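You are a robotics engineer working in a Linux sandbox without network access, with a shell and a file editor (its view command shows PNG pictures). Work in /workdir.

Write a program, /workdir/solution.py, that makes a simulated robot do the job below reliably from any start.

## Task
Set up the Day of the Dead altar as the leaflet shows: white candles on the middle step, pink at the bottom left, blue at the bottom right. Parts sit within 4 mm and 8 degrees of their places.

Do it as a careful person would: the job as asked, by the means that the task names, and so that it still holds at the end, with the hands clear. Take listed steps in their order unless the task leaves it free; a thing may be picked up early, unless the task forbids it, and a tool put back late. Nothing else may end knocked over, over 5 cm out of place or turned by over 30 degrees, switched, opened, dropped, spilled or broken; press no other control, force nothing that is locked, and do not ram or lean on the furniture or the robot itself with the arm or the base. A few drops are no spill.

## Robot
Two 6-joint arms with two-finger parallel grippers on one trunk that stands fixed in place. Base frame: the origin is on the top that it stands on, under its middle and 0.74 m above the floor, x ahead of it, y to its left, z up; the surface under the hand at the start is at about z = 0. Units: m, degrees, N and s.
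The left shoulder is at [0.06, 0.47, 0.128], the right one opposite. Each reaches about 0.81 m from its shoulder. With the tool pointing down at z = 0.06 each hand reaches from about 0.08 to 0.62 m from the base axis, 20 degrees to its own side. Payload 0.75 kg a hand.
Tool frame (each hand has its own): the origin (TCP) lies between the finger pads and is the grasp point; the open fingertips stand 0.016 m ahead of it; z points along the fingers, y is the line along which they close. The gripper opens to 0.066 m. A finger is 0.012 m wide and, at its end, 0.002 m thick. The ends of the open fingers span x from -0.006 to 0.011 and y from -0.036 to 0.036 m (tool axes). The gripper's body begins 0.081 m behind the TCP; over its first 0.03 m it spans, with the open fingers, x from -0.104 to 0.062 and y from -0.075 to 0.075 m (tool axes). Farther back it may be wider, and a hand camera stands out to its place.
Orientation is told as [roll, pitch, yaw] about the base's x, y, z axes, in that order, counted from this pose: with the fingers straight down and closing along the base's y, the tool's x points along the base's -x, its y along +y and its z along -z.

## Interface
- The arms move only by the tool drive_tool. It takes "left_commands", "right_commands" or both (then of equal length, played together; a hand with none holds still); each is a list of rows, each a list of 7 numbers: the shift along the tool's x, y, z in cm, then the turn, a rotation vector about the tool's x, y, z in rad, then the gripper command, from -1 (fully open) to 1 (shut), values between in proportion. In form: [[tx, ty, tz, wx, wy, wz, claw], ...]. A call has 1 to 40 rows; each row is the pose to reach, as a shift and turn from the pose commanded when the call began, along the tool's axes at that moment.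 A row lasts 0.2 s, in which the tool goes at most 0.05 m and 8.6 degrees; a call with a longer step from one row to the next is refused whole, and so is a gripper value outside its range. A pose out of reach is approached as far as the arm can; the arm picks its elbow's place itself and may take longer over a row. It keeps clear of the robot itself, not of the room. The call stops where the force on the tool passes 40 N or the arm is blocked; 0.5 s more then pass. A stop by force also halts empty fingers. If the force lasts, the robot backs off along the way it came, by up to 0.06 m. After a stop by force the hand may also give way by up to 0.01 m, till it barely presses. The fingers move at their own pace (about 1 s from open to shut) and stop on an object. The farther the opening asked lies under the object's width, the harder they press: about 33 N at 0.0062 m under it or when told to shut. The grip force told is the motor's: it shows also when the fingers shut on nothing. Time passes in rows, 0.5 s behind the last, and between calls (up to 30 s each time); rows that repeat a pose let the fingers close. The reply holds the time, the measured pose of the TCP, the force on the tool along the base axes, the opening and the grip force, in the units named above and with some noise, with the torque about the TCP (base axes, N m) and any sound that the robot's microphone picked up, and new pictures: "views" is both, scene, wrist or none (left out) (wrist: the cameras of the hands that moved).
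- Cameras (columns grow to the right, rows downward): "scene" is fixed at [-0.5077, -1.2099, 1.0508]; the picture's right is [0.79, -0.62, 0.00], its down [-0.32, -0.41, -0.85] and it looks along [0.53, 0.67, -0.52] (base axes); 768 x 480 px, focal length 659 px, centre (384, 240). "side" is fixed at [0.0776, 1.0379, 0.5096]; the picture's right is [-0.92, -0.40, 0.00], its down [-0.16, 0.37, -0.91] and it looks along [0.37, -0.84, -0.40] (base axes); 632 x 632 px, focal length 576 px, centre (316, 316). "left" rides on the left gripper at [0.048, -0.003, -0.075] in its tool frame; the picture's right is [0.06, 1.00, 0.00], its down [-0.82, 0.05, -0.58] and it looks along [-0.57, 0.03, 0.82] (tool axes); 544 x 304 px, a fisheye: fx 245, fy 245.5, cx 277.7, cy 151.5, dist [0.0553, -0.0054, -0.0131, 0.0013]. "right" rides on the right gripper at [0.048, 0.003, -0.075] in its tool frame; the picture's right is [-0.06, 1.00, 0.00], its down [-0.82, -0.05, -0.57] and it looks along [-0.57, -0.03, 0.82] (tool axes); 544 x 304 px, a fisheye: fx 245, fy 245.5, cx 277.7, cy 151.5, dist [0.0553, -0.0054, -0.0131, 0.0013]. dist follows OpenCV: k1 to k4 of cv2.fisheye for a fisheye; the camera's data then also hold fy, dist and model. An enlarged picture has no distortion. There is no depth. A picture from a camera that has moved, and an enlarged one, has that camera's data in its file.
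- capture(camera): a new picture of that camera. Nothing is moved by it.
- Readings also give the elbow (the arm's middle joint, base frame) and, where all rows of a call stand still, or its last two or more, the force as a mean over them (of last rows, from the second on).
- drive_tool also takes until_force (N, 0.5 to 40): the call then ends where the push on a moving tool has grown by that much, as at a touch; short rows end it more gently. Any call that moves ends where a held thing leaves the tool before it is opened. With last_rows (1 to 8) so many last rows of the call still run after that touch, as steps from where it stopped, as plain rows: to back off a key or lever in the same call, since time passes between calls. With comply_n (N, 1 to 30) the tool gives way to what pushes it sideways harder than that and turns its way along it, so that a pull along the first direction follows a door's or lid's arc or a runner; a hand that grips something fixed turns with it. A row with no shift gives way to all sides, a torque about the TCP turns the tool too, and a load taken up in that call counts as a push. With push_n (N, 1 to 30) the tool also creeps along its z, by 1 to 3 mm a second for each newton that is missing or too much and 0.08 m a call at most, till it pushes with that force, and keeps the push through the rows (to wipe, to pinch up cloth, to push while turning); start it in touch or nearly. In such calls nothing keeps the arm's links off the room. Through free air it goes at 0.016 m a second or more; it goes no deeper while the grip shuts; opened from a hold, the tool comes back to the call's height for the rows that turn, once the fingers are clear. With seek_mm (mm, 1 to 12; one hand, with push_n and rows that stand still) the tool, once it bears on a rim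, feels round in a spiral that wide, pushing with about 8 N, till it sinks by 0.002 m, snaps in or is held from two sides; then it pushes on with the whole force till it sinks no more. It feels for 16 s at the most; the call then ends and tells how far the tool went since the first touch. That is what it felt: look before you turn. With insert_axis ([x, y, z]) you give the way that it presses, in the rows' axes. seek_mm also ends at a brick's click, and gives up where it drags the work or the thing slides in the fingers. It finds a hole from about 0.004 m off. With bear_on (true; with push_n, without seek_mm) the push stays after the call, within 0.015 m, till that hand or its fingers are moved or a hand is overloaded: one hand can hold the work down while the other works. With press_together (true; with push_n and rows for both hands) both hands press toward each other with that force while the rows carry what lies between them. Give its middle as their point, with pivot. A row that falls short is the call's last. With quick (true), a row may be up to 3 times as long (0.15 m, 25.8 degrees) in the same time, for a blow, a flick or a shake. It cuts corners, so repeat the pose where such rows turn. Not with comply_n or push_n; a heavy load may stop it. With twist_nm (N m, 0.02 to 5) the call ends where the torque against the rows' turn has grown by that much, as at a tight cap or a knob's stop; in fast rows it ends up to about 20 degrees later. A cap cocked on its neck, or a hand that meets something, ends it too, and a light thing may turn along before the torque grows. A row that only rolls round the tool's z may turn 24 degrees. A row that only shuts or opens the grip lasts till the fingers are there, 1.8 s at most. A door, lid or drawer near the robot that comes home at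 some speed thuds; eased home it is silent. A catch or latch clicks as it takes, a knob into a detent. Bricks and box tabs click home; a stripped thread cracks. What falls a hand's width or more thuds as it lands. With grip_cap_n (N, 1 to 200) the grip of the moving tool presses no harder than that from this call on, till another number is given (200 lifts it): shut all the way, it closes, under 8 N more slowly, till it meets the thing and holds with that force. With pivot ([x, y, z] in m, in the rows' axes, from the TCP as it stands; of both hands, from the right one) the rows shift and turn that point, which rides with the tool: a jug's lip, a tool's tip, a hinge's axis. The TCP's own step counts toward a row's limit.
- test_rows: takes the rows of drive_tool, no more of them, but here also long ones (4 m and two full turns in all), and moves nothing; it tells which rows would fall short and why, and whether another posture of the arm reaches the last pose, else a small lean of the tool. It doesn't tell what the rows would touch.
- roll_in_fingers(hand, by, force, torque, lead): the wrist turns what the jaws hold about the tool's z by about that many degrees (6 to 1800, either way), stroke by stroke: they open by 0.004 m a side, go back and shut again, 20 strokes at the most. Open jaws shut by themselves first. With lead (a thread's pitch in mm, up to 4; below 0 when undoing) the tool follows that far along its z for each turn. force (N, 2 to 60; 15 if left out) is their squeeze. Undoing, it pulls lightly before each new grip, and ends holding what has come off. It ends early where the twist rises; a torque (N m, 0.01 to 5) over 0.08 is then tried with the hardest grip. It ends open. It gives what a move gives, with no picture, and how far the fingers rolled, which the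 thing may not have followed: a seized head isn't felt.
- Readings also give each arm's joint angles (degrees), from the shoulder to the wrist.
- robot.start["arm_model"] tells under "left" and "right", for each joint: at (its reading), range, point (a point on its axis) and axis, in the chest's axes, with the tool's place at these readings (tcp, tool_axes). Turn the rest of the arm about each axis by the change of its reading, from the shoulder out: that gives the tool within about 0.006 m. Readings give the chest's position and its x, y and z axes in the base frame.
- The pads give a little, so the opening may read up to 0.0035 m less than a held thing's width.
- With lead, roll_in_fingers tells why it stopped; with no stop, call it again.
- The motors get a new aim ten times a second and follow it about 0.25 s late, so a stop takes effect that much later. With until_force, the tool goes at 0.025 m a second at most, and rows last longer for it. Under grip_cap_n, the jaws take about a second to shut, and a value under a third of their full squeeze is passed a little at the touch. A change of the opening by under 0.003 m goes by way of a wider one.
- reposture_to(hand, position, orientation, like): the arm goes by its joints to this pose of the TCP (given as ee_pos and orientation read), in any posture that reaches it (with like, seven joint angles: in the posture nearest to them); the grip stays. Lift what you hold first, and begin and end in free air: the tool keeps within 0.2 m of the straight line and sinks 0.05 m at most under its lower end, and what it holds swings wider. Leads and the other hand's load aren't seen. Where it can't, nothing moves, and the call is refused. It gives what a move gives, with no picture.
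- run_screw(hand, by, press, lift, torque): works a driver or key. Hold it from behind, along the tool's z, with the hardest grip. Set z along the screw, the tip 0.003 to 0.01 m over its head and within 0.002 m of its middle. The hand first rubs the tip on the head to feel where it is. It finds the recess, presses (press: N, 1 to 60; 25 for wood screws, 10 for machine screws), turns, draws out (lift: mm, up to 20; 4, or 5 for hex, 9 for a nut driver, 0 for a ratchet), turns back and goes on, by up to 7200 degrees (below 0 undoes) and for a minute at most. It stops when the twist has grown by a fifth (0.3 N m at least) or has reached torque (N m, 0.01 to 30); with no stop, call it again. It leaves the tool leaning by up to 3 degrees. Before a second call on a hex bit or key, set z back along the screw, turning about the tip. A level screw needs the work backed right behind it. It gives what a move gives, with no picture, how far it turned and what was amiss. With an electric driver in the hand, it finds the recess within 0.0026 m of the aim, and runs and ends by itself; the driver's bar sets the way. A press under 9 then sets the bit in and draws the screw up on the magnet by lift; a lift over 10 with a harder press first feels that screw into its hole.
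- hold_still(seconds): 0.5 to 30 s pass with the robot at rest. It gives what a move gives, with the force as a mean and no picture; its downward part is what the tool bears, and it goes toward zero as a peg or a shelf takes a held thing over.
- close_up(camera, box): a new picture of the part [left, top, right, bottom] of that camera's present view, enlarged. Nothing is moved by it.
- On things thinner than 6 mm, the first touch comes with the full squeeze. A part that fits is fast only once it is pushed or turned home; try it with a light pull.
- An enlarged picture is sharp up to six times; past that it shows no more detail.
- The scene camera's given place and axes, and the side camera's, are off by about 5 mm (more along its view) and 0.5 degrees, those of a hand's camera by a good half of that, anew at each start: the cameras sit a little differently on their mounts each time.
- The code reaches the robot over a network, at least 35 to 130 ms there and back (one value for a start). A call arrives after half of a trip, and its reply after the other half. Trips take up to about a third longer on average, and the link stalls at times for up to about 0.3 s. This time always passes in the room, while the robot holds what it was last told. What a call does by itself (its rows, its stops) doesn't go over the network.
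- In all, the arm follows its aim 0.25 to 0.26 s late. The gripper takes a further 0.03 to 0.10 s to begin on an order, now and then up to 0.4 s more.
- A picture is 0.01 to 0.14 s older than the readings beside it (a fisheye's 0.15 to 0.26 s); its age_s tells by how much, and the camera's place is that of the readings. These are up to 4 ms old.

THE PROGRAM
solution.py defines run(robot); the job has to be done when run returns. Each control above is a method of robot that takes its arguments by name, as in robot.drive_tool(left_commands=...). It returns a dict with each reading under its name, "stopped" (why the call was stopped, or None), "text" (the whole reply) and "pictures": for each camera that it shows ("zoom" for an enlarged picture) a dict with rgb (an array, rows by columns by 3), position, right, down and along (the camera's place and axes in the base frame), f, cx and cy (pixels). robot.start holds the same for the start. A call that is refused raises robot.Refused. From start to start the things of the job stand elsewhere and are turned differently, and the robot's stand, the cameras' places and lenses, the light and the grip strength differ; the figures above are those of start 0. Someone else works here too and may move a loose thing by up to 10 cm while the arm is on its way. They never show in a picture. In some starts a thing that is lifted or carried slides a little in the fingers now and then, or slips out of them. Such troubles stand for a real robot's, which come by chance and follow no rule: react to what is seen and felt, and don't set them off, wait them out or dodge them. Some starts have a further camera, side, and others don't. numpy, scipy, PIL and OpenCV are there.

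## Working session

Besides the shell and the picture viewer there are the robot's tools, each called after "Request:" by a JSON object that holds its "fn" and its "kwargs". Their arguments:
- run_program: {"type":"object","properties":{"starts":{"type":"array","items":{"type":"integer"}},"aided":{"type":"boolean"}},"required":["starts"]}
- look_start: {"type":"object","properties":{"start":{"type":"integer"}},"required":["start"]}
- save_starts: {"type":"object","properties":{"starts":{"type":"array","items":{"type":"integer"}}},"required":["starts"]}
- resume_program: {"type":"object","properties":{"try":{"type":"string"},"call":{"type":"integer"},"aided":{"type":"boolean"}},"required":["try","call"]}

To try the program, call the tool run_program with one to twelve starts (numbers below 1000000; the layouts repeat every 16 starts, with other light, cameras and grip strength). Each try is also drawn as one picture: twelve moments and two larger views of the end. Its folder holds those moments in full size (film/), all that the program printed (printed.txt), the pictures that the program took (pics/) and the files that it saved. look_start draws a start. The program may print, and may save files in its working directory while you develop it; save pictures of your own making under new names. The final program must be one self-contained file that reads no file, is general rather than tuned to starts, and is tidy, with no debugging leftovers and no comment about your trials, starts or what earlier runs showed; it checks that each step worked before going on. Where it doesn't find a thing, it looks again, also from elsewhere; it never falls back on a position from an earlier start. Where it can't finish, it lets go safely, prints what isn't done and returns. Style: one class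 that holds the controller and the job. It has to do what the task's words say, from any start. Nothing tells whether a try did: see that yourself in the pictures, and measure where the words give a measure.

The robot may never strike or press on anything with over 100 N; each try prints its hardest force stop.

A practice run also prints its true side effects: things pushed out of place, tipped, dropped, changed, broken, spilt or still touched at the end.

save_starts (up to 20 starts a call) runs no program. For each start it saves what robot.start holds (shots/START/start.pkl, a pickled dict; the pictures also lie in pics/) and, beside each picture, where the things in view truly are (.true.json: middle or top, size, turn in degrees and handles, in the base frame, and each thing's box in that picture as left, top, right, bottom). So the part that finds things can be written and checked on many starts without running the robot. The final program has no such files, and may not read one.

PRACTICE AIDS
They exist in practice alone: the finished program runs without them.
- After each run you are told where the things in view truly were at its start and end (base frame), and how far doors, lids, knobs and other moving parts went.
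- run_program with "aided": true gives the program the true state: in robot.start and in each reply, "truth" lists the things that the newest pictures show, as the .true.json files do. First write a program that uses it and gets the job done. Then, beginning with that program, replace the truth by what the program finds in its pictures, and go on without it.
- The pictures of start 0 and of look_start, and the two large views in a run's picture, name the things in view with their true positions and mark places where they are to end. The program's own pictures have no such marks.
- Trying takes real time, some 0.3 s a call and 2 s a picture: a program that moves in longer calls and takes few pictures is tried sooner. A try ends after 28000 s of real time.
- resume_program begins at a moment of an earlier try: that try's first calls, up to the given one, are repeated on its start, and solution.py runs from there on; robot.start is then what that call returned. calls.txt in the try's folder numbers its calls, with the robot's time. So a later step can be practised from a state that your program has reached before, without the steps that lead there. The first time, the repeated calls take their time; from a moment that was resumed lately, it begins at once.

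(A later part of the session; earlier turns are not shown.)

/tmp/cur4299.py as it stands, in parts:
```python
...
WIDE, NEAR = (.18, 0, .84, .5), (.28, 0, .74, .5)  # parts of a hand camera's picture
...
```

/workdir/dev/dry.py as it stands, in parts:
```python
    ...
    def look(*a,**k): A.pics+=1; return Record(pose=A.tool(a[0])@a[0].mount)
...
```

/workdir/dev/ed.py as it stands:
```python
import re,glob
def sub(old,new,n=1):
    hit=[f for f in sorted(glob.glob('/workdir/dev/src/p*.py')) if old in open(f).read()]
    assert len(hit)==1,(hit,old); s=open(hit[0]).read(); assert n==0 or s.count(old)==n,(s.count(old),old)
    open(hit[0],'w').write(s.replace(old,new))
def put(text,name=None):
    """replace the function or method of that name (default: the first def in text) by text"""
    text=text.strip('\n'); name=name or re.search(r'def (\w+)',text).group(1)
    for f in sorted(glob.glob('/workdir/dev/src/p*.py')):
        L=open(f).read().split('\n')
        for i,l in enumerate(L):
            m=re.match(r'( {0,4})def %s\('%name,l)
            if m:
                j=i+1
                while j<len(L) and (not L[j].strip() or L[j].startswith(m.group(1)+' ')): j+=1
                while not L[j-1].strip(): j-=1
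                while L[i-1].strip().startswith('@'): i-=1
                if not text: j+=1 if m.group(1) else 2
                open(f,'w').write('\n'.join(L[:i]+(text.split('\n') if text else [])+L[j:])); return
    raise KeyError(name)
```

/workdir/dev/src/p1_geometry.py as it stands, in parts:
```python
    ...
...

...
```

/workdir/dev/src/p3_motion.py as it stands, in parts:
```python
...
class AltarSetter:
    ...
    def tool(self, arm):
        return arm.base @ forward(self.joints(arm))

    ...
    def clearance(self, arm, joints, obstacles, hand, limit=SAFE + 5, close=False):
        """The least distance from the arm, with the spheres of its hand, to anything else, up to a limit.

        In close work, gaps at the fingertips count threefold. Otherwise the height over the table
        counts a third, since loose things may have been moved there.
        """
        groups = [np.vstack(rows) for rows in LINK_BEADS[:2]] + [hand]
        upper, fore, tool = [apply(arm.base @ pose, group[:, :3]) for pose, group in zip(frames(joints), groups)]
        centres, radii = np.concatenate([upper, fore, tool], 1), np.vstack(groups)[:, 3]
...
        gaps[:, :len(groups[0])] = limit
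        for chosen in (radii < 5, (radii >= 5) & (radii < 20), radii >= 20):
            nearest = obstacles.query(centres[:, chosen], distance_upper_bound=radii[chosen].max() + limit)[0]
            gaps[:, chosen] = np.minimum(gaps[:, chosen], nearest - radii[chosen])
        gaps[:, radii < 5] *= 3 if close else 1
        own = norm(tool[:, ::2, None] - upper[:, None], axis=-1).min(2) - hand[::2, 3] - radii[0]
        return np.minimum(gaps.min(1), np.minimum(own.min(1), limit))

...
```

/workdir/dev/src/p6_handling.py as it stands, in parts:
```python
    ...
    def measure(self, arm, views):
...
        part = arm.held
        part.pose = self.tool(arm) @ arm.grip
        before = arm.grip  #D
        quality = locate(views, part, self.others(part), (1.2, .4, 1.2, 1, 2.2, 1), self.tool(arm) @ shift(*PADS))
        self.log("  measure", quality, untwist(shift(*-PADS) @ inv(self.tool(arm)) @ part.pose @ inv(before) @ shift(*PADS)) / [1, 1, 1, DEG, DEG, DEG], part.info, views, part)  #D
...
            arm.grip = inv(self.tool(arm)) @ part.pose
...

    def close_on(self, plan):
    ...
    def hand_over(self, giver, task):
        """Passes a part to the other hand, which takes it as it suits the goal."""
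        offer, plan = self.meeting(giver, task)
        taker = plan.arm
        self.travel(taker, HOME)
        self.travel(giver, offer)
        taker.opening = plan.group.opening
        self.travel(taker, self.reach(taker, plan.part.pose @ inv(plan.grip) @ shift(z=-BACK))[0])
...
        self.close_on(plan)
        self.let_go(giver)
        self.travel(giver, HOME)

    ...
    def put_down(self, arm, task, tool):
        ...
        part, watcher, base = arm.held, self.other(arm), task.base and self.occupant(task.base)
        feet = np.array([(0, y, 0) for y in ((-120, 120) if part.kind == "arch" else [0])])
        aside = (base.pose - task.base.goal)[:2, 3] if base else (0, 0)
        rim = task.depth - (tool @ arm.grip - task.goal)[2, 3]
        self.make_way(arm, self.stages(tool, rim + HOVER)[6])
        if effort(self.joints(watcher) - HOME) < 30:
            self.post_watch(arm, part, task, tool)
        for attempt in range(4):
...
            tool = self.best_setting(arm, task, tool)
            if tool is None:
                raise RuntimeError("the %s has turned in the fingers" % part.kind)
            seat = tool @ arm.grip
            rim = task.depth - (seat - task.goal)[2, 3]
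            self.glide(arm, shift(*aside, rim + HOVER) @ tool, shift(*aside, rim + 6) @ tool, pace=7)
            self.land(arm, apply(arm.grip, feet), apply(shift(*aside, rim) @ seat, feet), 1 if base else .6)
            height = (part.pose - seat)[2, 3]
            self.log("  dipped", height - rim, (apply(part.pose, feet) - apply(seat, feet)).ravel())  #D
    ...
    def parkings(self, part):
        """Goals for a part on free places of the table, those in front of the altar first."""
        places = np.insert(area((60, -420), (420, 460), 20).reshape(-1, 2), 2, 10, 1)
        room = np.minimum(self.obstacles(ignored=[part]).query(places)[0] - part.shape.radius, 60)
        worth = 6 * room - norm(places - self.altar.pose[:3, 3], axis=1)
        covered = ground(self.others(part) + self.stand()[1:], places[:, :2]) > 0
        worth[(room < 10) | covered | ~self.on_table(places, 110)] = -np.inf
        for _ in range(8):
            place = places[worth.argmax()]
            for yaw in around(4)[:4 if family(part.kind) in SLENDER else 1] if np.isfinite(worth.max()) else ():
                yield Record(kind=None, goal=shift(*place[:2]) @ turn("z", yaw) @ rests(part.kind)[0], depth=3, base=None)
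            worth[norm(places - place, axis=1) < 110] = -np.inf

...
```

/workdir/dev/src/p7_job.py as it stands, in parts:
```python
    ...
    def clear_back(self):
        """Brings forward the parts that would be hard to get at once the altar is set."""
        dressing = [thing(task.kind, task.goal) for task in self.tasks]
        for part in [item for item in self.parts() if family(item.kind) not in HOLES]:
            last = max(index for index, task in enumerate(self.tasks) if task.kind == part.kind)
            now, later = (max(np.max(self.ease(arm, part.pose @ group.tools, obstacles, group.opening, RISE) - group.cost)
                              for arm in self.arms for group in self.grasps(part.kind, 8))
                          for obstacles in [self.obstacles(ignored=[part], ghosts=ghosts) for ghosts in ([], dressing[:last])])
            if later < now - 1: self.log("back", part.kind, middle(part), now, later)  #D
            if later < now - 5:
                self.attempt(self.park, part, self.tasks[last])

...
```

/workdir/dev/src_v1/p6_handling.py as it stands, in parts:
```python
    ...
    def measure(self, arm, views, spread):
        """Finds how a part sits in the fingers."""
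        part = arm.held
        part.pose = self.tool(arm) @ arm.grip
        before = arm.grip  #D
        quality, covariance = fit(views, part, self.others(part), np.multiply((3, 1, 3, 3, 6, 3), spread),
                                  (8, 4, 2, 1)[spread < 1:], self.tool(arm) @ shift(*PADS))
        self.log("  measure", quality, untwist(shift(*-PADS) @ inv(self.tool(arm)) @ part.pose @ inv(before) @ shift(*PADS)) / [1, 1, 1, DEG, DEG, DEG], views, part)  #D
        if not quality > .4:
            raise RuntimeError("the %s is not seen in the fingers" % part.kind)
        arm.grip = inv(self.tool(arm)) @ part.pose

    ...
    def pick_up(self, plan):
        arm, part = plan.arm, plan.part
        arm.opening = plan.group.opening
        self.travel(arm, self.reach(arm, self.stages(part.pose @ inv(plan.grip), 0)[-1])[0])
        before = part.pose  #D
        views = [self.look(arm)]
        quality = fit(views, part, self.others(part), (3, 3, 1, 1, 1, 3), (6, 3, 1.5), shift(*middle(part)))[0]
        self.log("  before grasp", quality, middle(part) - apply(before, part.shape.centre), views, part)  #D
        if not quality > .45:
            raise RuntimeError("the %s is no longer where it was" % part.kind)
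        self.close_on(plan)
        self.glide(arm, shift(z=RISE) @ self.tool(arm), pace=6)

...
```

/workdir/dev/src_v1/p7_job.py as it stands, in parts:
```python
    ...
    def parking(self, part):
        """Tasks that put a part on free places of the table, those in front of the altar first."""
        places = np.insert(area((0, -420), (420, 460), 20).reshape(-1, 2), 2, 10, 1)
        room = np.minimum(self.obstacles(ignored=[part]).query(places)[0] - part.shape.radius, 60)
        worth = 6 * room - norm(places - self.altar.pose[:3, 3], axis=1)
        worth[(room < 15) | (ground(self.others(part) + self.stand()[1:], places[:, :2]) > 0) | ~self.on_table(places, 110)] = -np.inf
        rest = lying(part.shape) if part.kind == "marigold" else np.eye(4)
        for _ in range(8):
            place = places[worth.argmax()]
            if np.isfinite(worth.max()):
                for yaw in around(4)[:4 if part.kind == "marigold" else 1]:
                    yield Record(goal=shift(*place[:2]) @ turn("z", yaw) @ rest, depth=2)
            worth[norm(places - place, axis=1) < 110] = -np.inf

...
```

View /tmp/a.png

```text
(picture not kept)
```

```bash
cd /workdir/dev; python - <<'EOF'
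from ed import *
sub('''"tamal": [((0, 0, 14), yaw, slants, width, 6, handicap + width / 10) for yaw, width in ((90, 34), (0, 50))
              for slants, handicap in (([0], -3), ((-20, -10, 10, 20), 5))]}''','''"tamal": [((0, 0, 14), yaw, slants, width, 6, handicap + 2 * len(slants) - 2)
              for yaw, width, handicap in ((90, 34, 0), (0, 50, 3), (30, 56, 12), (-30, 56, 12))
              for slants in ([0], (-20, -10, 10, 20))]}''')
sub('gaps = (centres[..., 2] - radii - self.floor) / (1 if close else 3)','gaps = (centres[..., 2] - radii - self.floor + 1) / (1 if close else 3)')
sub('''        """Finds how a part sits in the fingers."""''','''        """Finds how a part sits in the fingers. Tells whether it is seen there."""''')
sub('''        if not quality > .45:
            raise RuntimeError("the %s is not seen in the fingers" % part.kind)
        arm.grip = inv(self.tool(arm)) @ part.pose
''','''        if quality > .45:
            arm.grip = inv(self.tool(arm)) @ part.pose
        return quality > .45
''')
sub('''        self.measure(giver, [self.look(arm) for arm in self.arms])
''','''        if not self.measure(giver, [self.look(arm) for arm in self.arms]):
            raise RuntimeError("the %s is not seen in the fingers" % task.kind)
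''')
sub('''            self.measure(arm, [self.look(arm), self.look(watcher, NEAR)])
''','''            if not self.measure(arm, [self.look(arm), self.look(watcher, NEAR)]) and task.kind:
                raise RuntimeError("the %s is not seen in the fingers" % task.kind)
''')
sub('yield Record(goal=','yield Record(kind=None, goal=')
sub('if later < now - 5:','if later < now - 5 and np.isfinite(now):') if 0 else 0
EOF
cat > all.sh <<'EOF'
cd /workdir/dev
(for s in 16 17 18 19 20 21 22 23; do timeout 100 python dry.py $s; done > /tmp/d1.txt 2>&1) &
for s in 24 25 26 27 28 29 30 31; do timeout 100 python dry.py $s; done > /tmp/d2.txt 2>&1; wait; sh flt.sh
EOF
cat > flt.sh <<'EOF'
cat /tmp/d1.txt /tmp/d2.txt | grep -v "move [a-z ]* -\(1[0-9]\|2[0-7]\)\.[0-9] .* to .*[0-9][0-9]\.\] tilt\|route [a-z]* [0-9][0-9] \|deliver cross" | uniq -f 2 | cut -c1-130
EOF
sh all.sh
```

```text
===== 16
   4     0 back ring [598. 130.   8.] -12.8 -14.0
   9    41 move cross right -22.0 [ 461. -271.   83.] by the other hand
  15   217 move marigold right -33.9 [ 537. -380.   13.] to [450. 143. 103.] tilt 80.0 open 17
  17   265 move marigold right -37.9 [665. -42.  14.] to [120.  47.   5.] tilt 120.0 open 17
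  20   357 move ring left -31.4 [598. 130.   8.] to [373.  72.  59.] tilt 30.0 open 28
  38   901 UNDONE []
===== 17
  10     0 back tamal [203. 226.  11.] -10.4 -13.7
  39   678    route left 134 6 [30. 26.]
  40   699    route left 131 5 [22. 20.]
  41   791 UNDONE []
===== 18
   5     0 back ring [601.  -1.   8.] -49.4 -inf
   7     0 move ring left -35.7 [601.  -1.   8.] to [120.  80.  -0.] tilt 40.0 open 28
  12    83 move cross right -21.6 [ 434. -225.   82.] by the other hand
  18   263 move marigold right -31.7 [ 678. -278.   14.] to [450. 140. 103.] tilt 90.0 open 25
  39   791 move tamal left -30.3 [438. 293.  14.] to [278.  70.  37.] tilt 0.0 open 66
  40   867 UNDONE []
===== 19
   1     0 back plate [540.  57.  11.] -12.5 -16.0
   4     0 back ring [497. 174.   8.] -12.4 -17.8
   7     0 move ring left -16.3 [497. 174.   8.] to [120. 120.  -0.] tilt 0.0 open 28
  13    83 move cross right -21.7 [ 448. -181.   83.] by the other hand
  21   257 move marigold right -36.4 [ 305. -351.   15.] to [396. 192. 103.] tilt 80.0 open 17
  46   783    route left 139 4 [21. 20.]
  47   884 UNDONE []
===== 20
   7     0 back tamal [565. 135.  11.] -42.7 -inf
   7     0 move tamal left -50.9 [565. 135.  11.] to [120. 180.  -0.] tilt 10.0 open 66
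  11    82 move cross right -21.8 [ 496. -208.   83.] by the other hand
  18   257 move marigold right -13.3 [ 487. -400.   14.] to [87. 20.  5.] tilt 70.0 open 25
  20   344 move marigold right -31.7 [448. -96.  31.] to [455.  47. 103.] tilt 40.0 open 25
  39   911 UNDONE []
===== 21
   9     0 back candlestick [500. 278.  23.] -15.1 -16.5
  10    42 move cross right -23.9 [ 576. -123.   83.] by the other hand
  37   839 UNDONE []
===== 22
   5     0 back ring [516. 203.   8.] -11.5 -13.9
   6     0 back marigold [581.  34.  13.] -19.6 -23.4
   6     0 back candlestick [497. 125.  22.] -14.2 -inf
   7     0 move candlestick left -16.8 [497. 125.  22.] to [ 80. 120.   0.] tilt 0.0 open 46
  10    79 move cross right -21.7 [ 445. -209.   83.] by the other hand
  16   256 move marigold right -37.0 [ 630. -235.   15.] to [406. 187. 103.] tilt 90.0 open 17
  18   301 move marigold right -34.2 [581.  34.  13.] to [  27. -140.    5.] tilt 120.0 open 25
  21   403 move ring left -29.2 [516. 203.   8.] to [329. 118.  59.] tilt 10.0 open 28
  41   933 UNDONE []
===== 23
  14   217 move marigold right -32.6 [ 564. -194.   13.] to [453. -99. 103.] tilt 100.0 open 25
  15   265 move ring right -32.4 [644. -76.   8.] to [376. -30.  59.] tilt 40.0 open 28
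  30   784 UNDONE []
===== 24
   2     0 back plate [  88. -131.   11.] -12.0 -16.0
  11    40 move cross right -21.5 [ 327. -227.   83.] by the other hand
  19   220 move marigold left -29.7 [489.  35.  17.] to [307. 190. 103.] tilt 80.0 open 25
  21   225    route left 104 4 [30. 12.]
  46   755 move plate right -17.1 [  88. -131.   11.] to [ 120. -280.    0.] tilt 40.0 open 20
  47   755 TROUBLE LookupError('no view for the left arm')
  51   766 move plate right -16.8 [  88. -131.   11.] to [ 120. -280.    0.] tilt 44.0 open 20
  56   931 UNDONE []
===== 25
  11    42 move cross right -21.8 [ 493. -295.   82.] by the other hand
  19   218 move marigold right -30.4 [ 581. -169.   13.] to [453. 144. 103.] tilt 90.0 open 25
  21   262 move marigold right -39.0 [ 533. -107.   12.] to [454.   4. 103.] tilt 100.0 open 25
  41   817 UNDONE []
===== 26
   4     0 back ring [592. -50.   9.] -15.9 -29.4
   5     0 move ring right -23.8 [592. -50.   9.] to [140. -40.  -0.] tilt 30.0 open 28
   6    41 back marigold [ 433. -260.   34.] -20.0 -27.0
   7    41 move marigold right -28.0 [ 433. -260.   34.] to [  47. -180.    5.] tilt 60.0 open 17
  32   852 UNDONE []
===== 27
  11    42 move cross right -21.8 [ 487. -236.   82.] by the other hand
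  18   213 move marigold right -28.8 [ 421. -416.   13.] to [453. 140. 103.] tilt 90.0 open 25
  37   750 TROUBLE RuntimeError('the tamal is out of reach')
  43  1066 UNDONE ['tamal']
===== 28
   4     0 back ring [605. -43.   8.] -24.5 -28.7
   9    41 move cross right -21.7 [ 463. -291.   82.] by the other hand
  19   318 move ring right -32.8 [605. -43.   8.] to [376.  17.  59.] tilt 40.0 open 28
  37   835 UNDONE []
===== 29
   1     0 back plate [619.  40.  11.] -19.4 -inf
   2     0 move plate left -28.4 [619.  40.  11.] to [120. 180.   0.] tilt 44.0 open 20
   8    47 back candlestick [567. 146.  22.] -14.3 -21.5
   9    47 move candlestick left -22.3 [567. 146.  22.] to [ 200. -140.    0.] tilt 20.0 open 46
  13   136 move cross right -21.8 [ 410. -152.   83.] by the other hand
  20   308 move marigold right -13.8 [ 515. -165.   13.] to [  27. -200.    5.] tilt 80.0 open 25
  22   387 move marigold right -29.0 [620. -59.  14.] to [453.  53. 103.] tilt 70.0 open 25
  42   963 UNDONE []
===== 30
   4     0 back ring [548. -17.   8.] -13.9 -17.3
   8    40 move cross right -21.7 [ 443. -277.   83.] by the other hand
  18   303 move ring right -30.4 [548. -17.   8.] to [326.  25.  59.] tilt 40.0 open 28
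  36   819 UNDONE []
===== 31
   7     0 back candlestick [615.  72.  22.] -13.9 -19.2
   8     0 move candlestick left -18.0 [615.  72.  22.] to [140.  60.   0.] tilt 30.0 open 46
  11    79 move cross right -22.2 [ 529. -235.   83.] by the other hand
  33   853 UNDONE []
```

```bash
cd /workdir/dev; wc -l src/*.py; cat build.sh; cat tail.py; cat ed.py
```

```text
  310 src/p1_geometry.py
  290 src/p2_vision.py
  264 src/p3_motion.py
  197 src/p4_seeing.py
  120 src/p5_planning.py
  166 src/p6_handling.py
  199 src/p7_job.py
 1546 total
cd /workdir/dev; cat src/p*.py tail.py > ../solution.py; echo "_RESUME = '$1'" >> ../solution.py; python -m py_compile ../solution.py


import pickle as _pickle, time as _time, traceback as _tb, os as _os
np.set_printoptions(precision=2, suppress=True, linewidth=220)


class _Pickler(_pickle.Pickler):
    def persistent_id(self, o):
        if isinstance(o, Record):
            for k, v in SHAPES.items():
                if v is o: return k


class _Unpickler(_pickle.Unpickler):
    def persistent_load(self, k): return SHAPES[k]


class _Proxy:
    def __init__(self, robot):
        self._r = robot; self.Refused = robot.Refused; self.start = robot.start; self.t = 0; self.notes = open('notes.txt', 'w'); self.snaps = open('snap.pkl', 'wb')
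        self._f = open('log.pkl', 'wb'); self._put('start', {}, robot.start); self.n = 0; self.truth = robot.start.get('truth')

    def _put(self, name, kw, reply):
        r = dict(reply)
        if r.get('pictures'):
            r['pictures'] = {k: dict(p, rgb=cv2.imencode('.jpg', np.ascontiguousarray(p['rgb']), [cv2.IMWRITE_JPEG_QUALITY, 97, cv2.IMWRITE_JPEG_SAMPLING_FACTOR, cv2.IMWRITE_JPEG_SAMPLING_FACTOR_444])[1]) for k, p in r['pictures'].items()}
        _pickle.dump((name, kw, r), self._f); self._f.flush()

    def note(self, A, *a):
        words = []; views = part = None
        for x in a:
            if isinstance(x, list) and x and hasattr(x[0], 'rgb'): views = x
            elif isinstance(x, Record): part = x
            else: words.append('%.2f' % x if isinstance(x, float) else str(x))
        print(self.n, '%.0f' % self.t, *words, file=self.notes, flush=True)
        slim = lambda V, keep: [Record(**{**vars(v), 'robot': None, 'depths': {}, **({} if keep else {'rgb': None})}) for v in V]
        if views:
            arms = [{k: v for k, v in vars(arm).items() if k != 'sightings'} for arm in A.arms]
            _Pickler(self.snaps).dump(dict(n=self.n, words=words, views=slim(views, 0), part=part, things=A.things, arms=arms, altar=A.altar, table=A.table)); self.snaps.flush()
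        if a[0] == 'CHECKPOINT':
            with open('state%d.pkl' % self.n, 'wb') as f:
                _Pickler(f).dump({**vars(A), 'robot': None, 'views': [], 'cameras': {k: Record(**{**vars(c), 'lens': dict(c.lens, rgb=c.lens['rgb'][..., :0])}) for k, c in A.cameras.items()}})

    def __getattr__(self, name):
        def call(**kw):
            try:
                r = getattr(self._r, name)(**kw)
            except self.Refused as e:
                self._put(name, kw, {'refused': str(e)}); self.n += 1
                raise
            self._put(name, kw, r); self.n += 1; self.t = r.get('time', self.t)
            head = r['text'].split('\n')[0]
            if name == 'drive_tool' and (not head.startswith('time') or 'sound' in r['text']): print(self.n, '  !!', r['text'].split('time:')[0][:300].strip(), [l for l in r['text'].split('\n') if 'sound' in l], file=self.notes)
            return r
        return call


def run(robot):
    t = _time.time(); cv2.setNumThreads(1); proxy = _Proxy(robot)
    try:
        if _RESUME:
            A = AltarSetter.__new__(AltarSetter); vars(A).update(_Unpickler(open(_RESUME, 'rb')).load()); A.robot = proxy
            A.carry_on()
        else:
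            AltarSetter(proxy).work()
    except Exception:
        print(_tb.format_exc()); print('CRASH', _tb.format_exc(), file=proxy.notes, flush=True)
    print('real %.0f cpu %.0f' % (_time.time() - t, _time.process_time()))
import re,glob
def sub(old,new,n=1):
    hit=[f for f in sorted(glob.glob('/workdir/dev/src/p*.py')) if old in open(f).read()]
    assert len(hit)==1,(hit,old); s=open(hit[0]).read(); assert n==0 or s.count(old)==n,(s.count(old),old)
    open(hit[0],'w').write(s.replace(old,new))
def put(text,name=None):
    """replace the function or method of that name (default: the first def in text) by text"""
    text=text.strip('\n'); name=name or re.search(r'def (\w+)',text).group(1)
    for f in sorted(glob.glob('/workdir/dev/src/p*.py')):
        L=open(f).read().split('\n')
        for i,l in enumerate(L):
            m=re.match(r'( {0,4})def %s\('%name,l)
            if m:
                j=i+1
                while j<len(L) and (not L[j].strip() or L[j].startswith(m.group(1)+' ')): j+=1
                while not L[j-1].strip(): j-=1
                while L[i-1].strip().startswith('@'): i-=1
                if not text: j+=1 if m.group(1) else 2
                open(f,'w').write('\n'.join(L[:i]+(text.split('\n') if text else [])+L[j:])); return
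    raise KeyError(name)
```

```bash
cd /workdir/dev; cat src/p1_geometry.py
```

```text
"""Sets up the Day of the Dead altar with two arms. Lengths are in millimetres."""
from contextlib import suppress
from functools import cache
from types import SimpleNamespace as Record

import cv2
import numpy as np
from numpy.linalg import inv, norm
from scipy.optimize import least_squares
from scipy.spatial import ConvexHull, cKDTree
from scipy.spatial.distance import cdist
from scipy.spatial.transform import Rotation

# ------------------------------------------------------------------ poses

DEG = np.pi / 180
DOWN = np.diag([-1., 1, -1, 1])
UP = np.array([0., 0, 1])


def shift(x=0., y=0., z=0.):
    """Translations as 4 x 4 matrices."""
    offset = np.stack(np.broadcast_arrays(x, y, z), -1)
    pose = np.tile(np.eye(4), offset.shape[:-1] + (1, 1))
    pose[..., :3, 3] = offset
    return pose


def turn(axis, angle):
    """Rotations about the axis "x", "y" or "z" as 4 x 4 matrices."""
    i, j = {"x": (1, 2), "y": (2, 0), "z": (0, 1)}[axis]
    pose = np.tile(np.eye(4), np.shape(angle) + (1, 1))
    pose[..., i, i] = pose[..., j, j] = np.cos(angle)
    pose[..., j, i] = np.sin(angle)
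    pose[..., i, j] = -pose[..., j, i]
    return pose


def twist(step):
    """Poses from shifts and rotation vectors."""
    pose = shift(*step.T[:3])
    pose[..., :3, :3] = Rotation.from_rotvec(step[..., 3:]).as_matrix()
    return pose


def untwist(pose):
    """Shifts and rotation vectors from poses."""
    return np.hstack([pose[..., :3, 3], Rotation.from_matrix(pose[..., :3, :3]).as_rotvec()])


def apply(pose, points):
    """Points carried by a pose, or by each of many poses."""
    offset = pose[..., None, :3, 3] if np.ndim(points) > 1 else pose[..., :3, 3]
    return points @ np.swapaxes(pose[..., :3, :3], -1, -2) + offset


def unit(vectors):
    return vectors / (norm(vectors, axis=-1, keepdims=True) + 1e-12)


def dot(a, b):
    return np.einsum("...i,...i", a, b)


def combos(*axes):
    """Every combination of the given values, as one flat array per axis."""
    return [values.ravel() for values in np.meshgrid(*axes, indexing="ij")]


def around(count):
    return np.arange(count) * 2 * np.pi / count


def eased(count):
    """Steps from nothing to one that begin and end gently."""
    speeds = np.minimum(np.arange(1, count + 1), np.arange(count, 0, -1)).clip(max=4)
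    return speeds.cumsum() / speeds.sum()


# ------------------------------------------------------------------ shapes

def solid(points, colour, hollow=False):
    """A convex piece with its face planes, samples of its edges and points on its skin."""
    points = np.asarray(points, float)
    hull = ConvexHull(points)
    normals, corners = hull.equations[:, :3], points[hull.simplices]
    centre = (points.min(0) + points.max(0)) / 2
    radius = norm(points - centre, axis=1).max()
    face, slot = np.nonzero((hull.neighbors > np.arange(len(normals))[:, None])
                            & (dot(normals[:, None], normals[hull.neighbors]) < .99999))
    start, end = corners[face, (slot + 1) % 3], corners[face, (slot + 2) % 3]
    counts = np.ceil(norm(end - start, axis=1) / np.clip(radius / 25, 2.5, 8)).astype(int)
    edges = np.stack([start, (end - start) / counts[:, None], normals[face],
                      normals[hull.neighbors[face, slot]]], 1).repeat(counts, 0)
    edges[:, 0] += edges[:, 1] * np.concatenate([np.arange(n) + .5 for n in counts])[:, None]
    area = norm(np.cross(corners[:, 1] - corners[:, 0], corners[:, 2] - corners[:, 0]), axis=1) / 2
    area *= ~(hollow & (normals[:, 2] > .999))
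    random = np.random.default_rng(0)
    drawn = random.choice(len(area), int(area.sum() / np.clip(radius / 8, 5, 25)), p=area / area.sum())
    skin = np.einsum("ij,ijk->ik", random.dirichlet([1, 1, 1], len(drawn)), corners[drawn])
    return Record(planes=np.unique(hull.equations.round(5), axis=0), corners=points[hull.vertices],
                  edges=edges, skin=skin, centre=centre, radius=radius, colour=colour, volume=hull.volume)


def shape(*pieces, marks=(), rough=.25):
    """A rigid shape made of convex pieces; the real surface strays from them by about rough."""
    corners = np.vstack([piece.corners for piece in pieces])
    centre = (corners.min(0) + corners.max(0)) / 2
    return Record(pieces=pieces, corners=corners, rough=rough,
                  centre=centre, radius=norm(corners - centre, axis=1).max(),
                  centres=np.array([piece.centre for piece in pieces]),
                  radii=np.array([piece.radius for piece in pieces]),
                  edges=np.vstack([piece.edges for piece in (*pieces, *marks)]),
                  colours=np.concatenate([[piece.colour] * len(piece.edges) for piece in (*pieces, *marks)]),
                  skin=np.vstack([piece.skin for piece in pieces]))


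def mark(corners, colour):
    """The rim of a hollow in a level face, as edges that show from anywhere above it."""
    steps = (np.roll(corners, -1, 0) - corners).repeat(2, 0) / 2
    points = corners.repeat(2, 0) + steps * np.resize([.6, 1.4], len(steps))[:, None]
    outward = np.cross(unit(steps), UP) / 4
    return Record(edges=np.stack([points, steps, outward + UP, outward - UP], 1), colour=colour)


def box(xs, ys, zs):
    return np.stack(combos(xs, ys, zs), 1)


def lathe(*profile, sides=36):
    """The corners of a body turned about z from (radius, height) pairs."""
    grow = 1 + (np.pi / sides) ** 2 / 4
    return apply(turn("z", around(sides)), np.array([(r * grow, 0, z) for r, z in profile])).reshape(-1, 3)


def ball(centre, radius):
    slopes = np.linspace(-75, 75, 6) * DEG
    return lathe(*zip(radius * np.cos(slopes), radius * np.sin(slopes)), sides=12) + centre


def hoop(radius, half_width, half_height, angles):
    """The corners of each stretch of a tube that is bent about z."""
    section = np.c_[radius + half_width * np.cos(around(12)), np.zeros(12), half_height * np.sin(around(12))]
    sections = apply(turn("z", angles), section)
    return [np.vstack(pair) for pair in zip(sections, sections[1:])]


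def beads(start, end, count):
    """A row of spheres, each as x, y, z and radius."""
    return np.linspace(start, end, count)


TABLE, WHITE, BEIGE, BLACK, CLAY, STRAW, WOOD, ORANGE, GREEN, OLIVE, PINK, BLUE, PURPLE, WAX, HOLE = range(15)

STEPS = ((0, 100, 30), (100, 190, 62), (190, 275, 94))  # front, back and height of each step
SEATS = {  # the hollows in the altar: x, y and z of the one on the left or in the middle, and its radius
    "arch": (260, 120, 94, 5.6), "vase": (222, 70, 94, 20.3), "middle": (145, 95, 62, 22.5),
    "ring": (145, 0, 62, 33.5), "bottom": (50, 135, 30, 22.5), "plate": (50, 0, 30, 28.4)}
SLOT = np.array([230, 0, 94])
RIMS = [mark(lathe((radius, z), sides=int(radius / 3) + 8) + (x, side, 0), HOLE if name == "arch" else BEIGE)
        for name, (x, y, z, radius) in SEATS.items() for side in {y, -y}]
RIMS.append(mark(SLOT + np.array([(1, 1, 0), (-1, 1, 0), (-1, -1, 0), (1, -1, 0)]) * (6.3, 8.3, 0), HOLE))
BOW = shift(z=96) @ turn("z", 90 * DEG) @ turn("x", 90 * DEG)
SHEET = turn("y", 30 * DEG)
SHAPES = {
    "altar": shape(*[solid(box((front, back), (-170, 170), (0, top)), WHITE) for front, back, top in STEPS], marks=RIMS),
    "block": shape(solid(box((-60, 60), (-100, 100), (0, 34)), WOOD)),
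    "rack": shape(solid(box((-25, 25), (-135, 135), (0, 41)), WOOD)),
    "leaflet": shape(solid(apply(SHEET, box((0, 3), (-210, 210), (8, 304))), WHITE)),
    "arch": shape(*[solid(lathe((5.5, 0), (5.5, 96), sides=16) + (0, y, 0), STRAW) for y in (-120, 120)],
                  *[solid(apply(BOW, stretch), STRAW) for stretch in hoop(120, 5.5, 5.5, np.linspace(0, np.pi, 13))],
                  *[solid(ball(0, 13) * (.7, 1, 1) + apply(BOW @ turn("z", angle * DEG), [120, 0, 0]),
                          ORANGE if angle % 2 else PURPLE)
                    for angle in (15, 30, 45, 60, 120, 135, 150, 165)]),
    "cross": shape(solid(box((-6, 6), (-8, 8), (0, 155)), GREEN), solid(box((-6, 6), (-40, 40), (111, 127)), GREEN)),
    "vase": shape(solid(lathe((18, 0), (20.4, 9), (22.2, 24.5), (19, 38), (12, 47)), CLAY),
                  solid(lathe((12, 47), (15, 58)), CLAY)),
    "marigold": shape(solid(lathe((3, 0), (4.5, 2), (4.5, 73), sides=16), GREEN),
                      solid(lathe((4.5, 73), (8, 81), sides=16), GREEN),
                      solid(lathe((11, 81), (20, 88), (20, 98), (14, 104), (7, 108), sides=16), ORANGE)),
    "ring": shape(*[solid(stretch + (0, 0, 7.5), STRAW)
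                    for stretch in hoop(26.5, 5.4, 7.2, np.linspace(0, 2 * np.pi, 21))], rough=.7),
    "bowl": shape(solid(lathe((12, 0), (16, 2), (32.5, 16), (37.6, 30), (39, 42)), STRAW, hollow=True)),
    "candlestick": shape(solid(lathe((21, 0), (21, 4), (9, 12)), BLACK), solid(lathe((9, 12), (9, 18)), BLACK),
                         solid(lathe((9, 18), (14.3, 22), (15.2, 44.4)), BLACK)),
    **{name: shape(solid(lathe((8.9, 0), (8.9, 85), (3, 92), sides=24), colour))
       for name, colour in (("white candle", WAX), ("pink candle", PINK), ("blue candle", BLUE))},
    "plate": shape(solid(lathe((27, 0), (27, 5)), CLAY), solid(lathe((29, 5), (44, 22)), CLAY, hollow=True)),
    "tamal": shape(solid(np.vstack([ball(centre, 6) for centre in box((-11, 11), (-19, 19), (6, 18))]), OLIVE), rough=.5),
}
ROUND = ("vase", "marigold", "ring", "bowl", "candlestick", "white candle", "pink candle", "blue candle", "plate")
SLENDER = ("arch", "cross", "marigold", "candle")  # these do not stand on the table by themselves
HOLES = {"arch": ("rack", [(0, 0)]), "cross": ("block", [(40, 0)]),
         "candle": ("block", [(-35, y) for y in (-75, -25, 25, 75)])}

LEAFLET = (  # each step's part, the earlier step that it rests on, its place there, and how deep it goes in
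    ("arch", None, (260, 0, 58), 36), ("cross", None, (230, 0, 58), 36),
    ("vase", None, (222, 70, 91), 3), ("vase", None, (222, -70, 91), 3),
    ("marigold", 2, (0, 0, 12), 46), ("marigold", 3, (0, 0, 12), 46),
    ("ring", None, (145, 0, 59), 3), ("bowl", 6, (0, 0, 8), 5),
    ("candlestick", None, (145, 95, 59), 3), ("candlestick", None, (145, -95, 59), 3),
    ("candlestick", None, (50, 135, 27), 3), ("candlestick", None, (50, -135, 27), 3),
    ("white candle", 8, (0, 0, 22), 22), ("white candle", 9, (0, 0, 22), 22),
    ("pink candle", 10, (0, 0, 22), 22), ("blue candle", 11, (0, 0, 22), 22),
    ("plate", None, (50, 0, 27), 3), ("tamal", 16, (0, 0, 10), 3))
STOCK = {"rack": 1, "arch": 1, "block": 1, "leaflet": 1, "cross": 1, "pink candle": 1, "blue candle": 1, "white candle": 2,
         "plate": 1, "bowl": 1, "vase": 2, "ring": 1, "marigold": 2, "tamal": 1, "candlestick": 4}
GRASPS = {  # the point between the pads, the jaws' yaw and slants there, the width, the depth of the bite, a handicap
    "arch": [((0, 0, 216), 90, range(-75, 76, 15), 11, 13, 0)],
    "cross": [((0, 0, z), 90, [0], 12, 11, handicap) for z, handicap in ((142, 0), (119, 0), (85, 1))]
    + [((0, 0, z), 0, [0], 16, 10, 1) for z in (143, 85)],
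    "vase": [((0, 0, 25), 0, [0], 44, 8, 0), ((0, 0, 50), 0, [0], 29, 8, 2)],
    "marigold": [((0, 0, z), 0, [0], 9, 8, (66 - z) / 5) for z in (66, 58, 50, 42)],
    "ring": [((0, 26.5, 9), 0, (-30, -15, 0, 15, 30), 12, 5, 0)],
    "bowl": [((0, 37, 36), 0, [-7], 6, 7, 0)],
    "candlestick": [((0, 0, 33), 0, [0], 30, 8, 0)],
    "candle": [((0, 0, z), 0, [0], 18, 9, 0) for z in (72, 58, 44)],
    "plate": [((0, 38.5, 17.5), 0, (-49, -40), 4, 6, 0), ((0, 0, 1), 0, [0], 54, 4, 20)],
    "tamal": [((0, 0, 14), yaw, slants, width, 6, handicap + 2 * len(slants) - 2)
              for yaw, width, handicap in ((90, 34, 0), (0, 50, 3), (30, 56, 12), (-30, 56, 12))
              for slants in ([0], (-20, -10, 10, 20))]}


def family(kind):
    return kind.split()[-1]


def symmetries(kind):
    return turn("z", around(24 if kind in ROUND else 2))


@cache
def rests(kind):
    """The poses in which a kind of thing can rest over the origin, the usual one first."""
    form = SHAPES[kind]
    poses = turn("y", around(360)) @ shift(*-form.centre)
    heights = -apply(poses, form.corners)[..., 2].min(1)
    dips = np.flatnonzero(np.all([heights <= np.roll(heights, step) for step in range(-12, 13)], 0))
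    dips = [dip for dip in dips if (0 < dip < 170 if family(kind) in SLENDER else dip <= 180)]
    return shift(z=heights[dips]) @ poses[dips]


# ------------------------------------------------------------------ the arms

UPPER_ARM, FOREARM, HAND = np.hypot(300, 60), 300, 199.7
BEND = np.arctan2(60, 300)
JOINT_LOW = np.array([-120, -75, 22, -150, 14, -163]) * DEG
JOINT_HIGH = np.array([120, 68, 165, 150, 121, 163]) * DEG
FRICTION = np.array([.12, .75, .38, .14, .17, .14]) * DEG  # by how much each joint trails its command
OPEN = 66
PADS = np.array([2.7, 0, 8])  # where the fingers hold a thing, in the tool's frame

FINGER_BEADS = np.vstack([beads((3, 1.5, 14.5, 1.5), (2, 4, 4, 3.5), 4), beads((2, 5.5, -1, 4), (0, 15, -35, 9), 5),
                          beads((-1, 1.5, 14.5, 1.5), (-16, 12, -48, 8), 8),
                          beads((7, 1.5, 14.5, 1.5), (22, 12, -48, 8), 8), [(0, 15, -62, 17)]])
LINK_BEADS = (  # spheres that fill the upper arm, the forearm and the hand
    [beads((0, 0, 130, 42), (0, 0, 290, 42), 4)],
    [beads((0, 0, 0, 50), (0, 0, 200, 36), 6), beads((0, 0, 235, 38), (0, 0, 300, 42), 3)],
    [beads((0, -62, -86, 19), (0, 62, -86, 19), 8), beads((-22, -25, -88, 17), (-22, 25, -88, 17), 3),
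     beads((22, -25, -88, 17), (22, 25, -88, 17), 3), beads((35, 0, -95, 18), (52, 0, -83, 15), 2),
     beads((-92, 0, -115, 29), (-12, 0, -115, 29), 5), beads((0, 0, -145, 38), (0, 0, -190, 42), 2)])
LINKS = [shape(*[solid(np.vstack([ball(bead[:3], bead[3]) for bead in row[[0, -1]]]), BLACK) for row in rows])
         for rows in LINK_BEADS]
FINGER = np.vstack([box((-2, 8), (0, 2), [16]), box((-7, 12), (1.3, 9), [0]), box((-18, 19), (4, 23), [-30]),
                    box((-24, 30), (5, 26), [-48]), box((-18, 20), (7, 26), [-73])])
FINGERS = {side: shape(solid(FINGER * (1, side, 1), BLACK)) for side in (1, -1)}
PEDESTAL = shape(solid(lathe((105, -128), (105, -112), sides=12), BLACK),
                 solid(lathe((75, -112), (72, -45), (55, 30), sides=12), BLACK),
                 solid(box((-200, -60), (-50, 50), (-128, -50)), BLACK))
MAST = shape(solid(lathe((45, 0), (45, 50), (25, 80), sides=12), BLACK),
             solid(np.vstack([ball((-10, 0, 80), 26), ball((-170, 0, 580), 32)]), BLACK),
             solid(ball((-135, 0, 670), 85), BLACK))


def hand_beads(opening):
    fingers = FINGER_BEADS + (0, opening / 2, 0, 0)
    return np.vstack([*LINK_BEADS[2], fingers, fingers * (1, -1, 1, 1)])


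def frames(joints):
    """Poses of the upper arm, the forearm and the tool, seen from the shoulder."""
    waist, shoulder, elbow, roll, wrist, spin = np.moveaxis(joints, -1, 0)
    upper = turn("z", waist) @ turn("y", shoulder)
    fore = upper @ shift(60, 0, 300) @ turn("y", elbow)
    return upper, fore, fore @ shift(z=FOREARM) @ turn("z", roll) @ turn("y", wrist) @ turn("z", spin) @ shift(z=HAND)


def forward(joints):
    return frames(joints)[2]


def inverse(tool):
    """Joint angles for tool poses seen from the shoulder; beyond reach the elbow comes out straight."""
    x, y, z = np.moveaxis(tool[..., :3, 3] - HAND * tool[..., :3, 2], -1, 0)
    bend = np.arccos(np.clip((x * x + y * y + z * z - UPPER_ARM ** 2 - FOREARM ** 2) / (2 * UPPER_ARM * FOREARM), -1, 1))
    lean = np.arctan2(np.hypot(x, y), z) - np.arctan2(FOREARM * np.sin(bend), UPPER_ARM + FOREARM * np.cos(bend))
    waist = np.arctan2(y, x)
    wrist = turn("y", -lean - bend) @ turn("z", -waist) @ tool
    return np.stack([waist, lean - BEND, bend + BEND, np.arctan2(wrist[..., 1, 2], wrist[..., 0, 2]),
                     np.arccos(np.clip(wrist[..., 2, 2], -1, 1)), np.arctan2(wrist[..., 2, 1], -wrist[..., 2, 0])], -1)


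def sag(joints):
    """How far the arm's weight pulls each joint beyond its command."""
    upper, fore = np.sin(joints[..., 1] + BEND), np.sin(joints[..., 1] + joints[..., 2])
    angles = np.zeros_like(joints)
    angles[..., 1], angles[..., 2] = .7 * upper + .55 * fore, .6 * fore
    return angles * DEG
```

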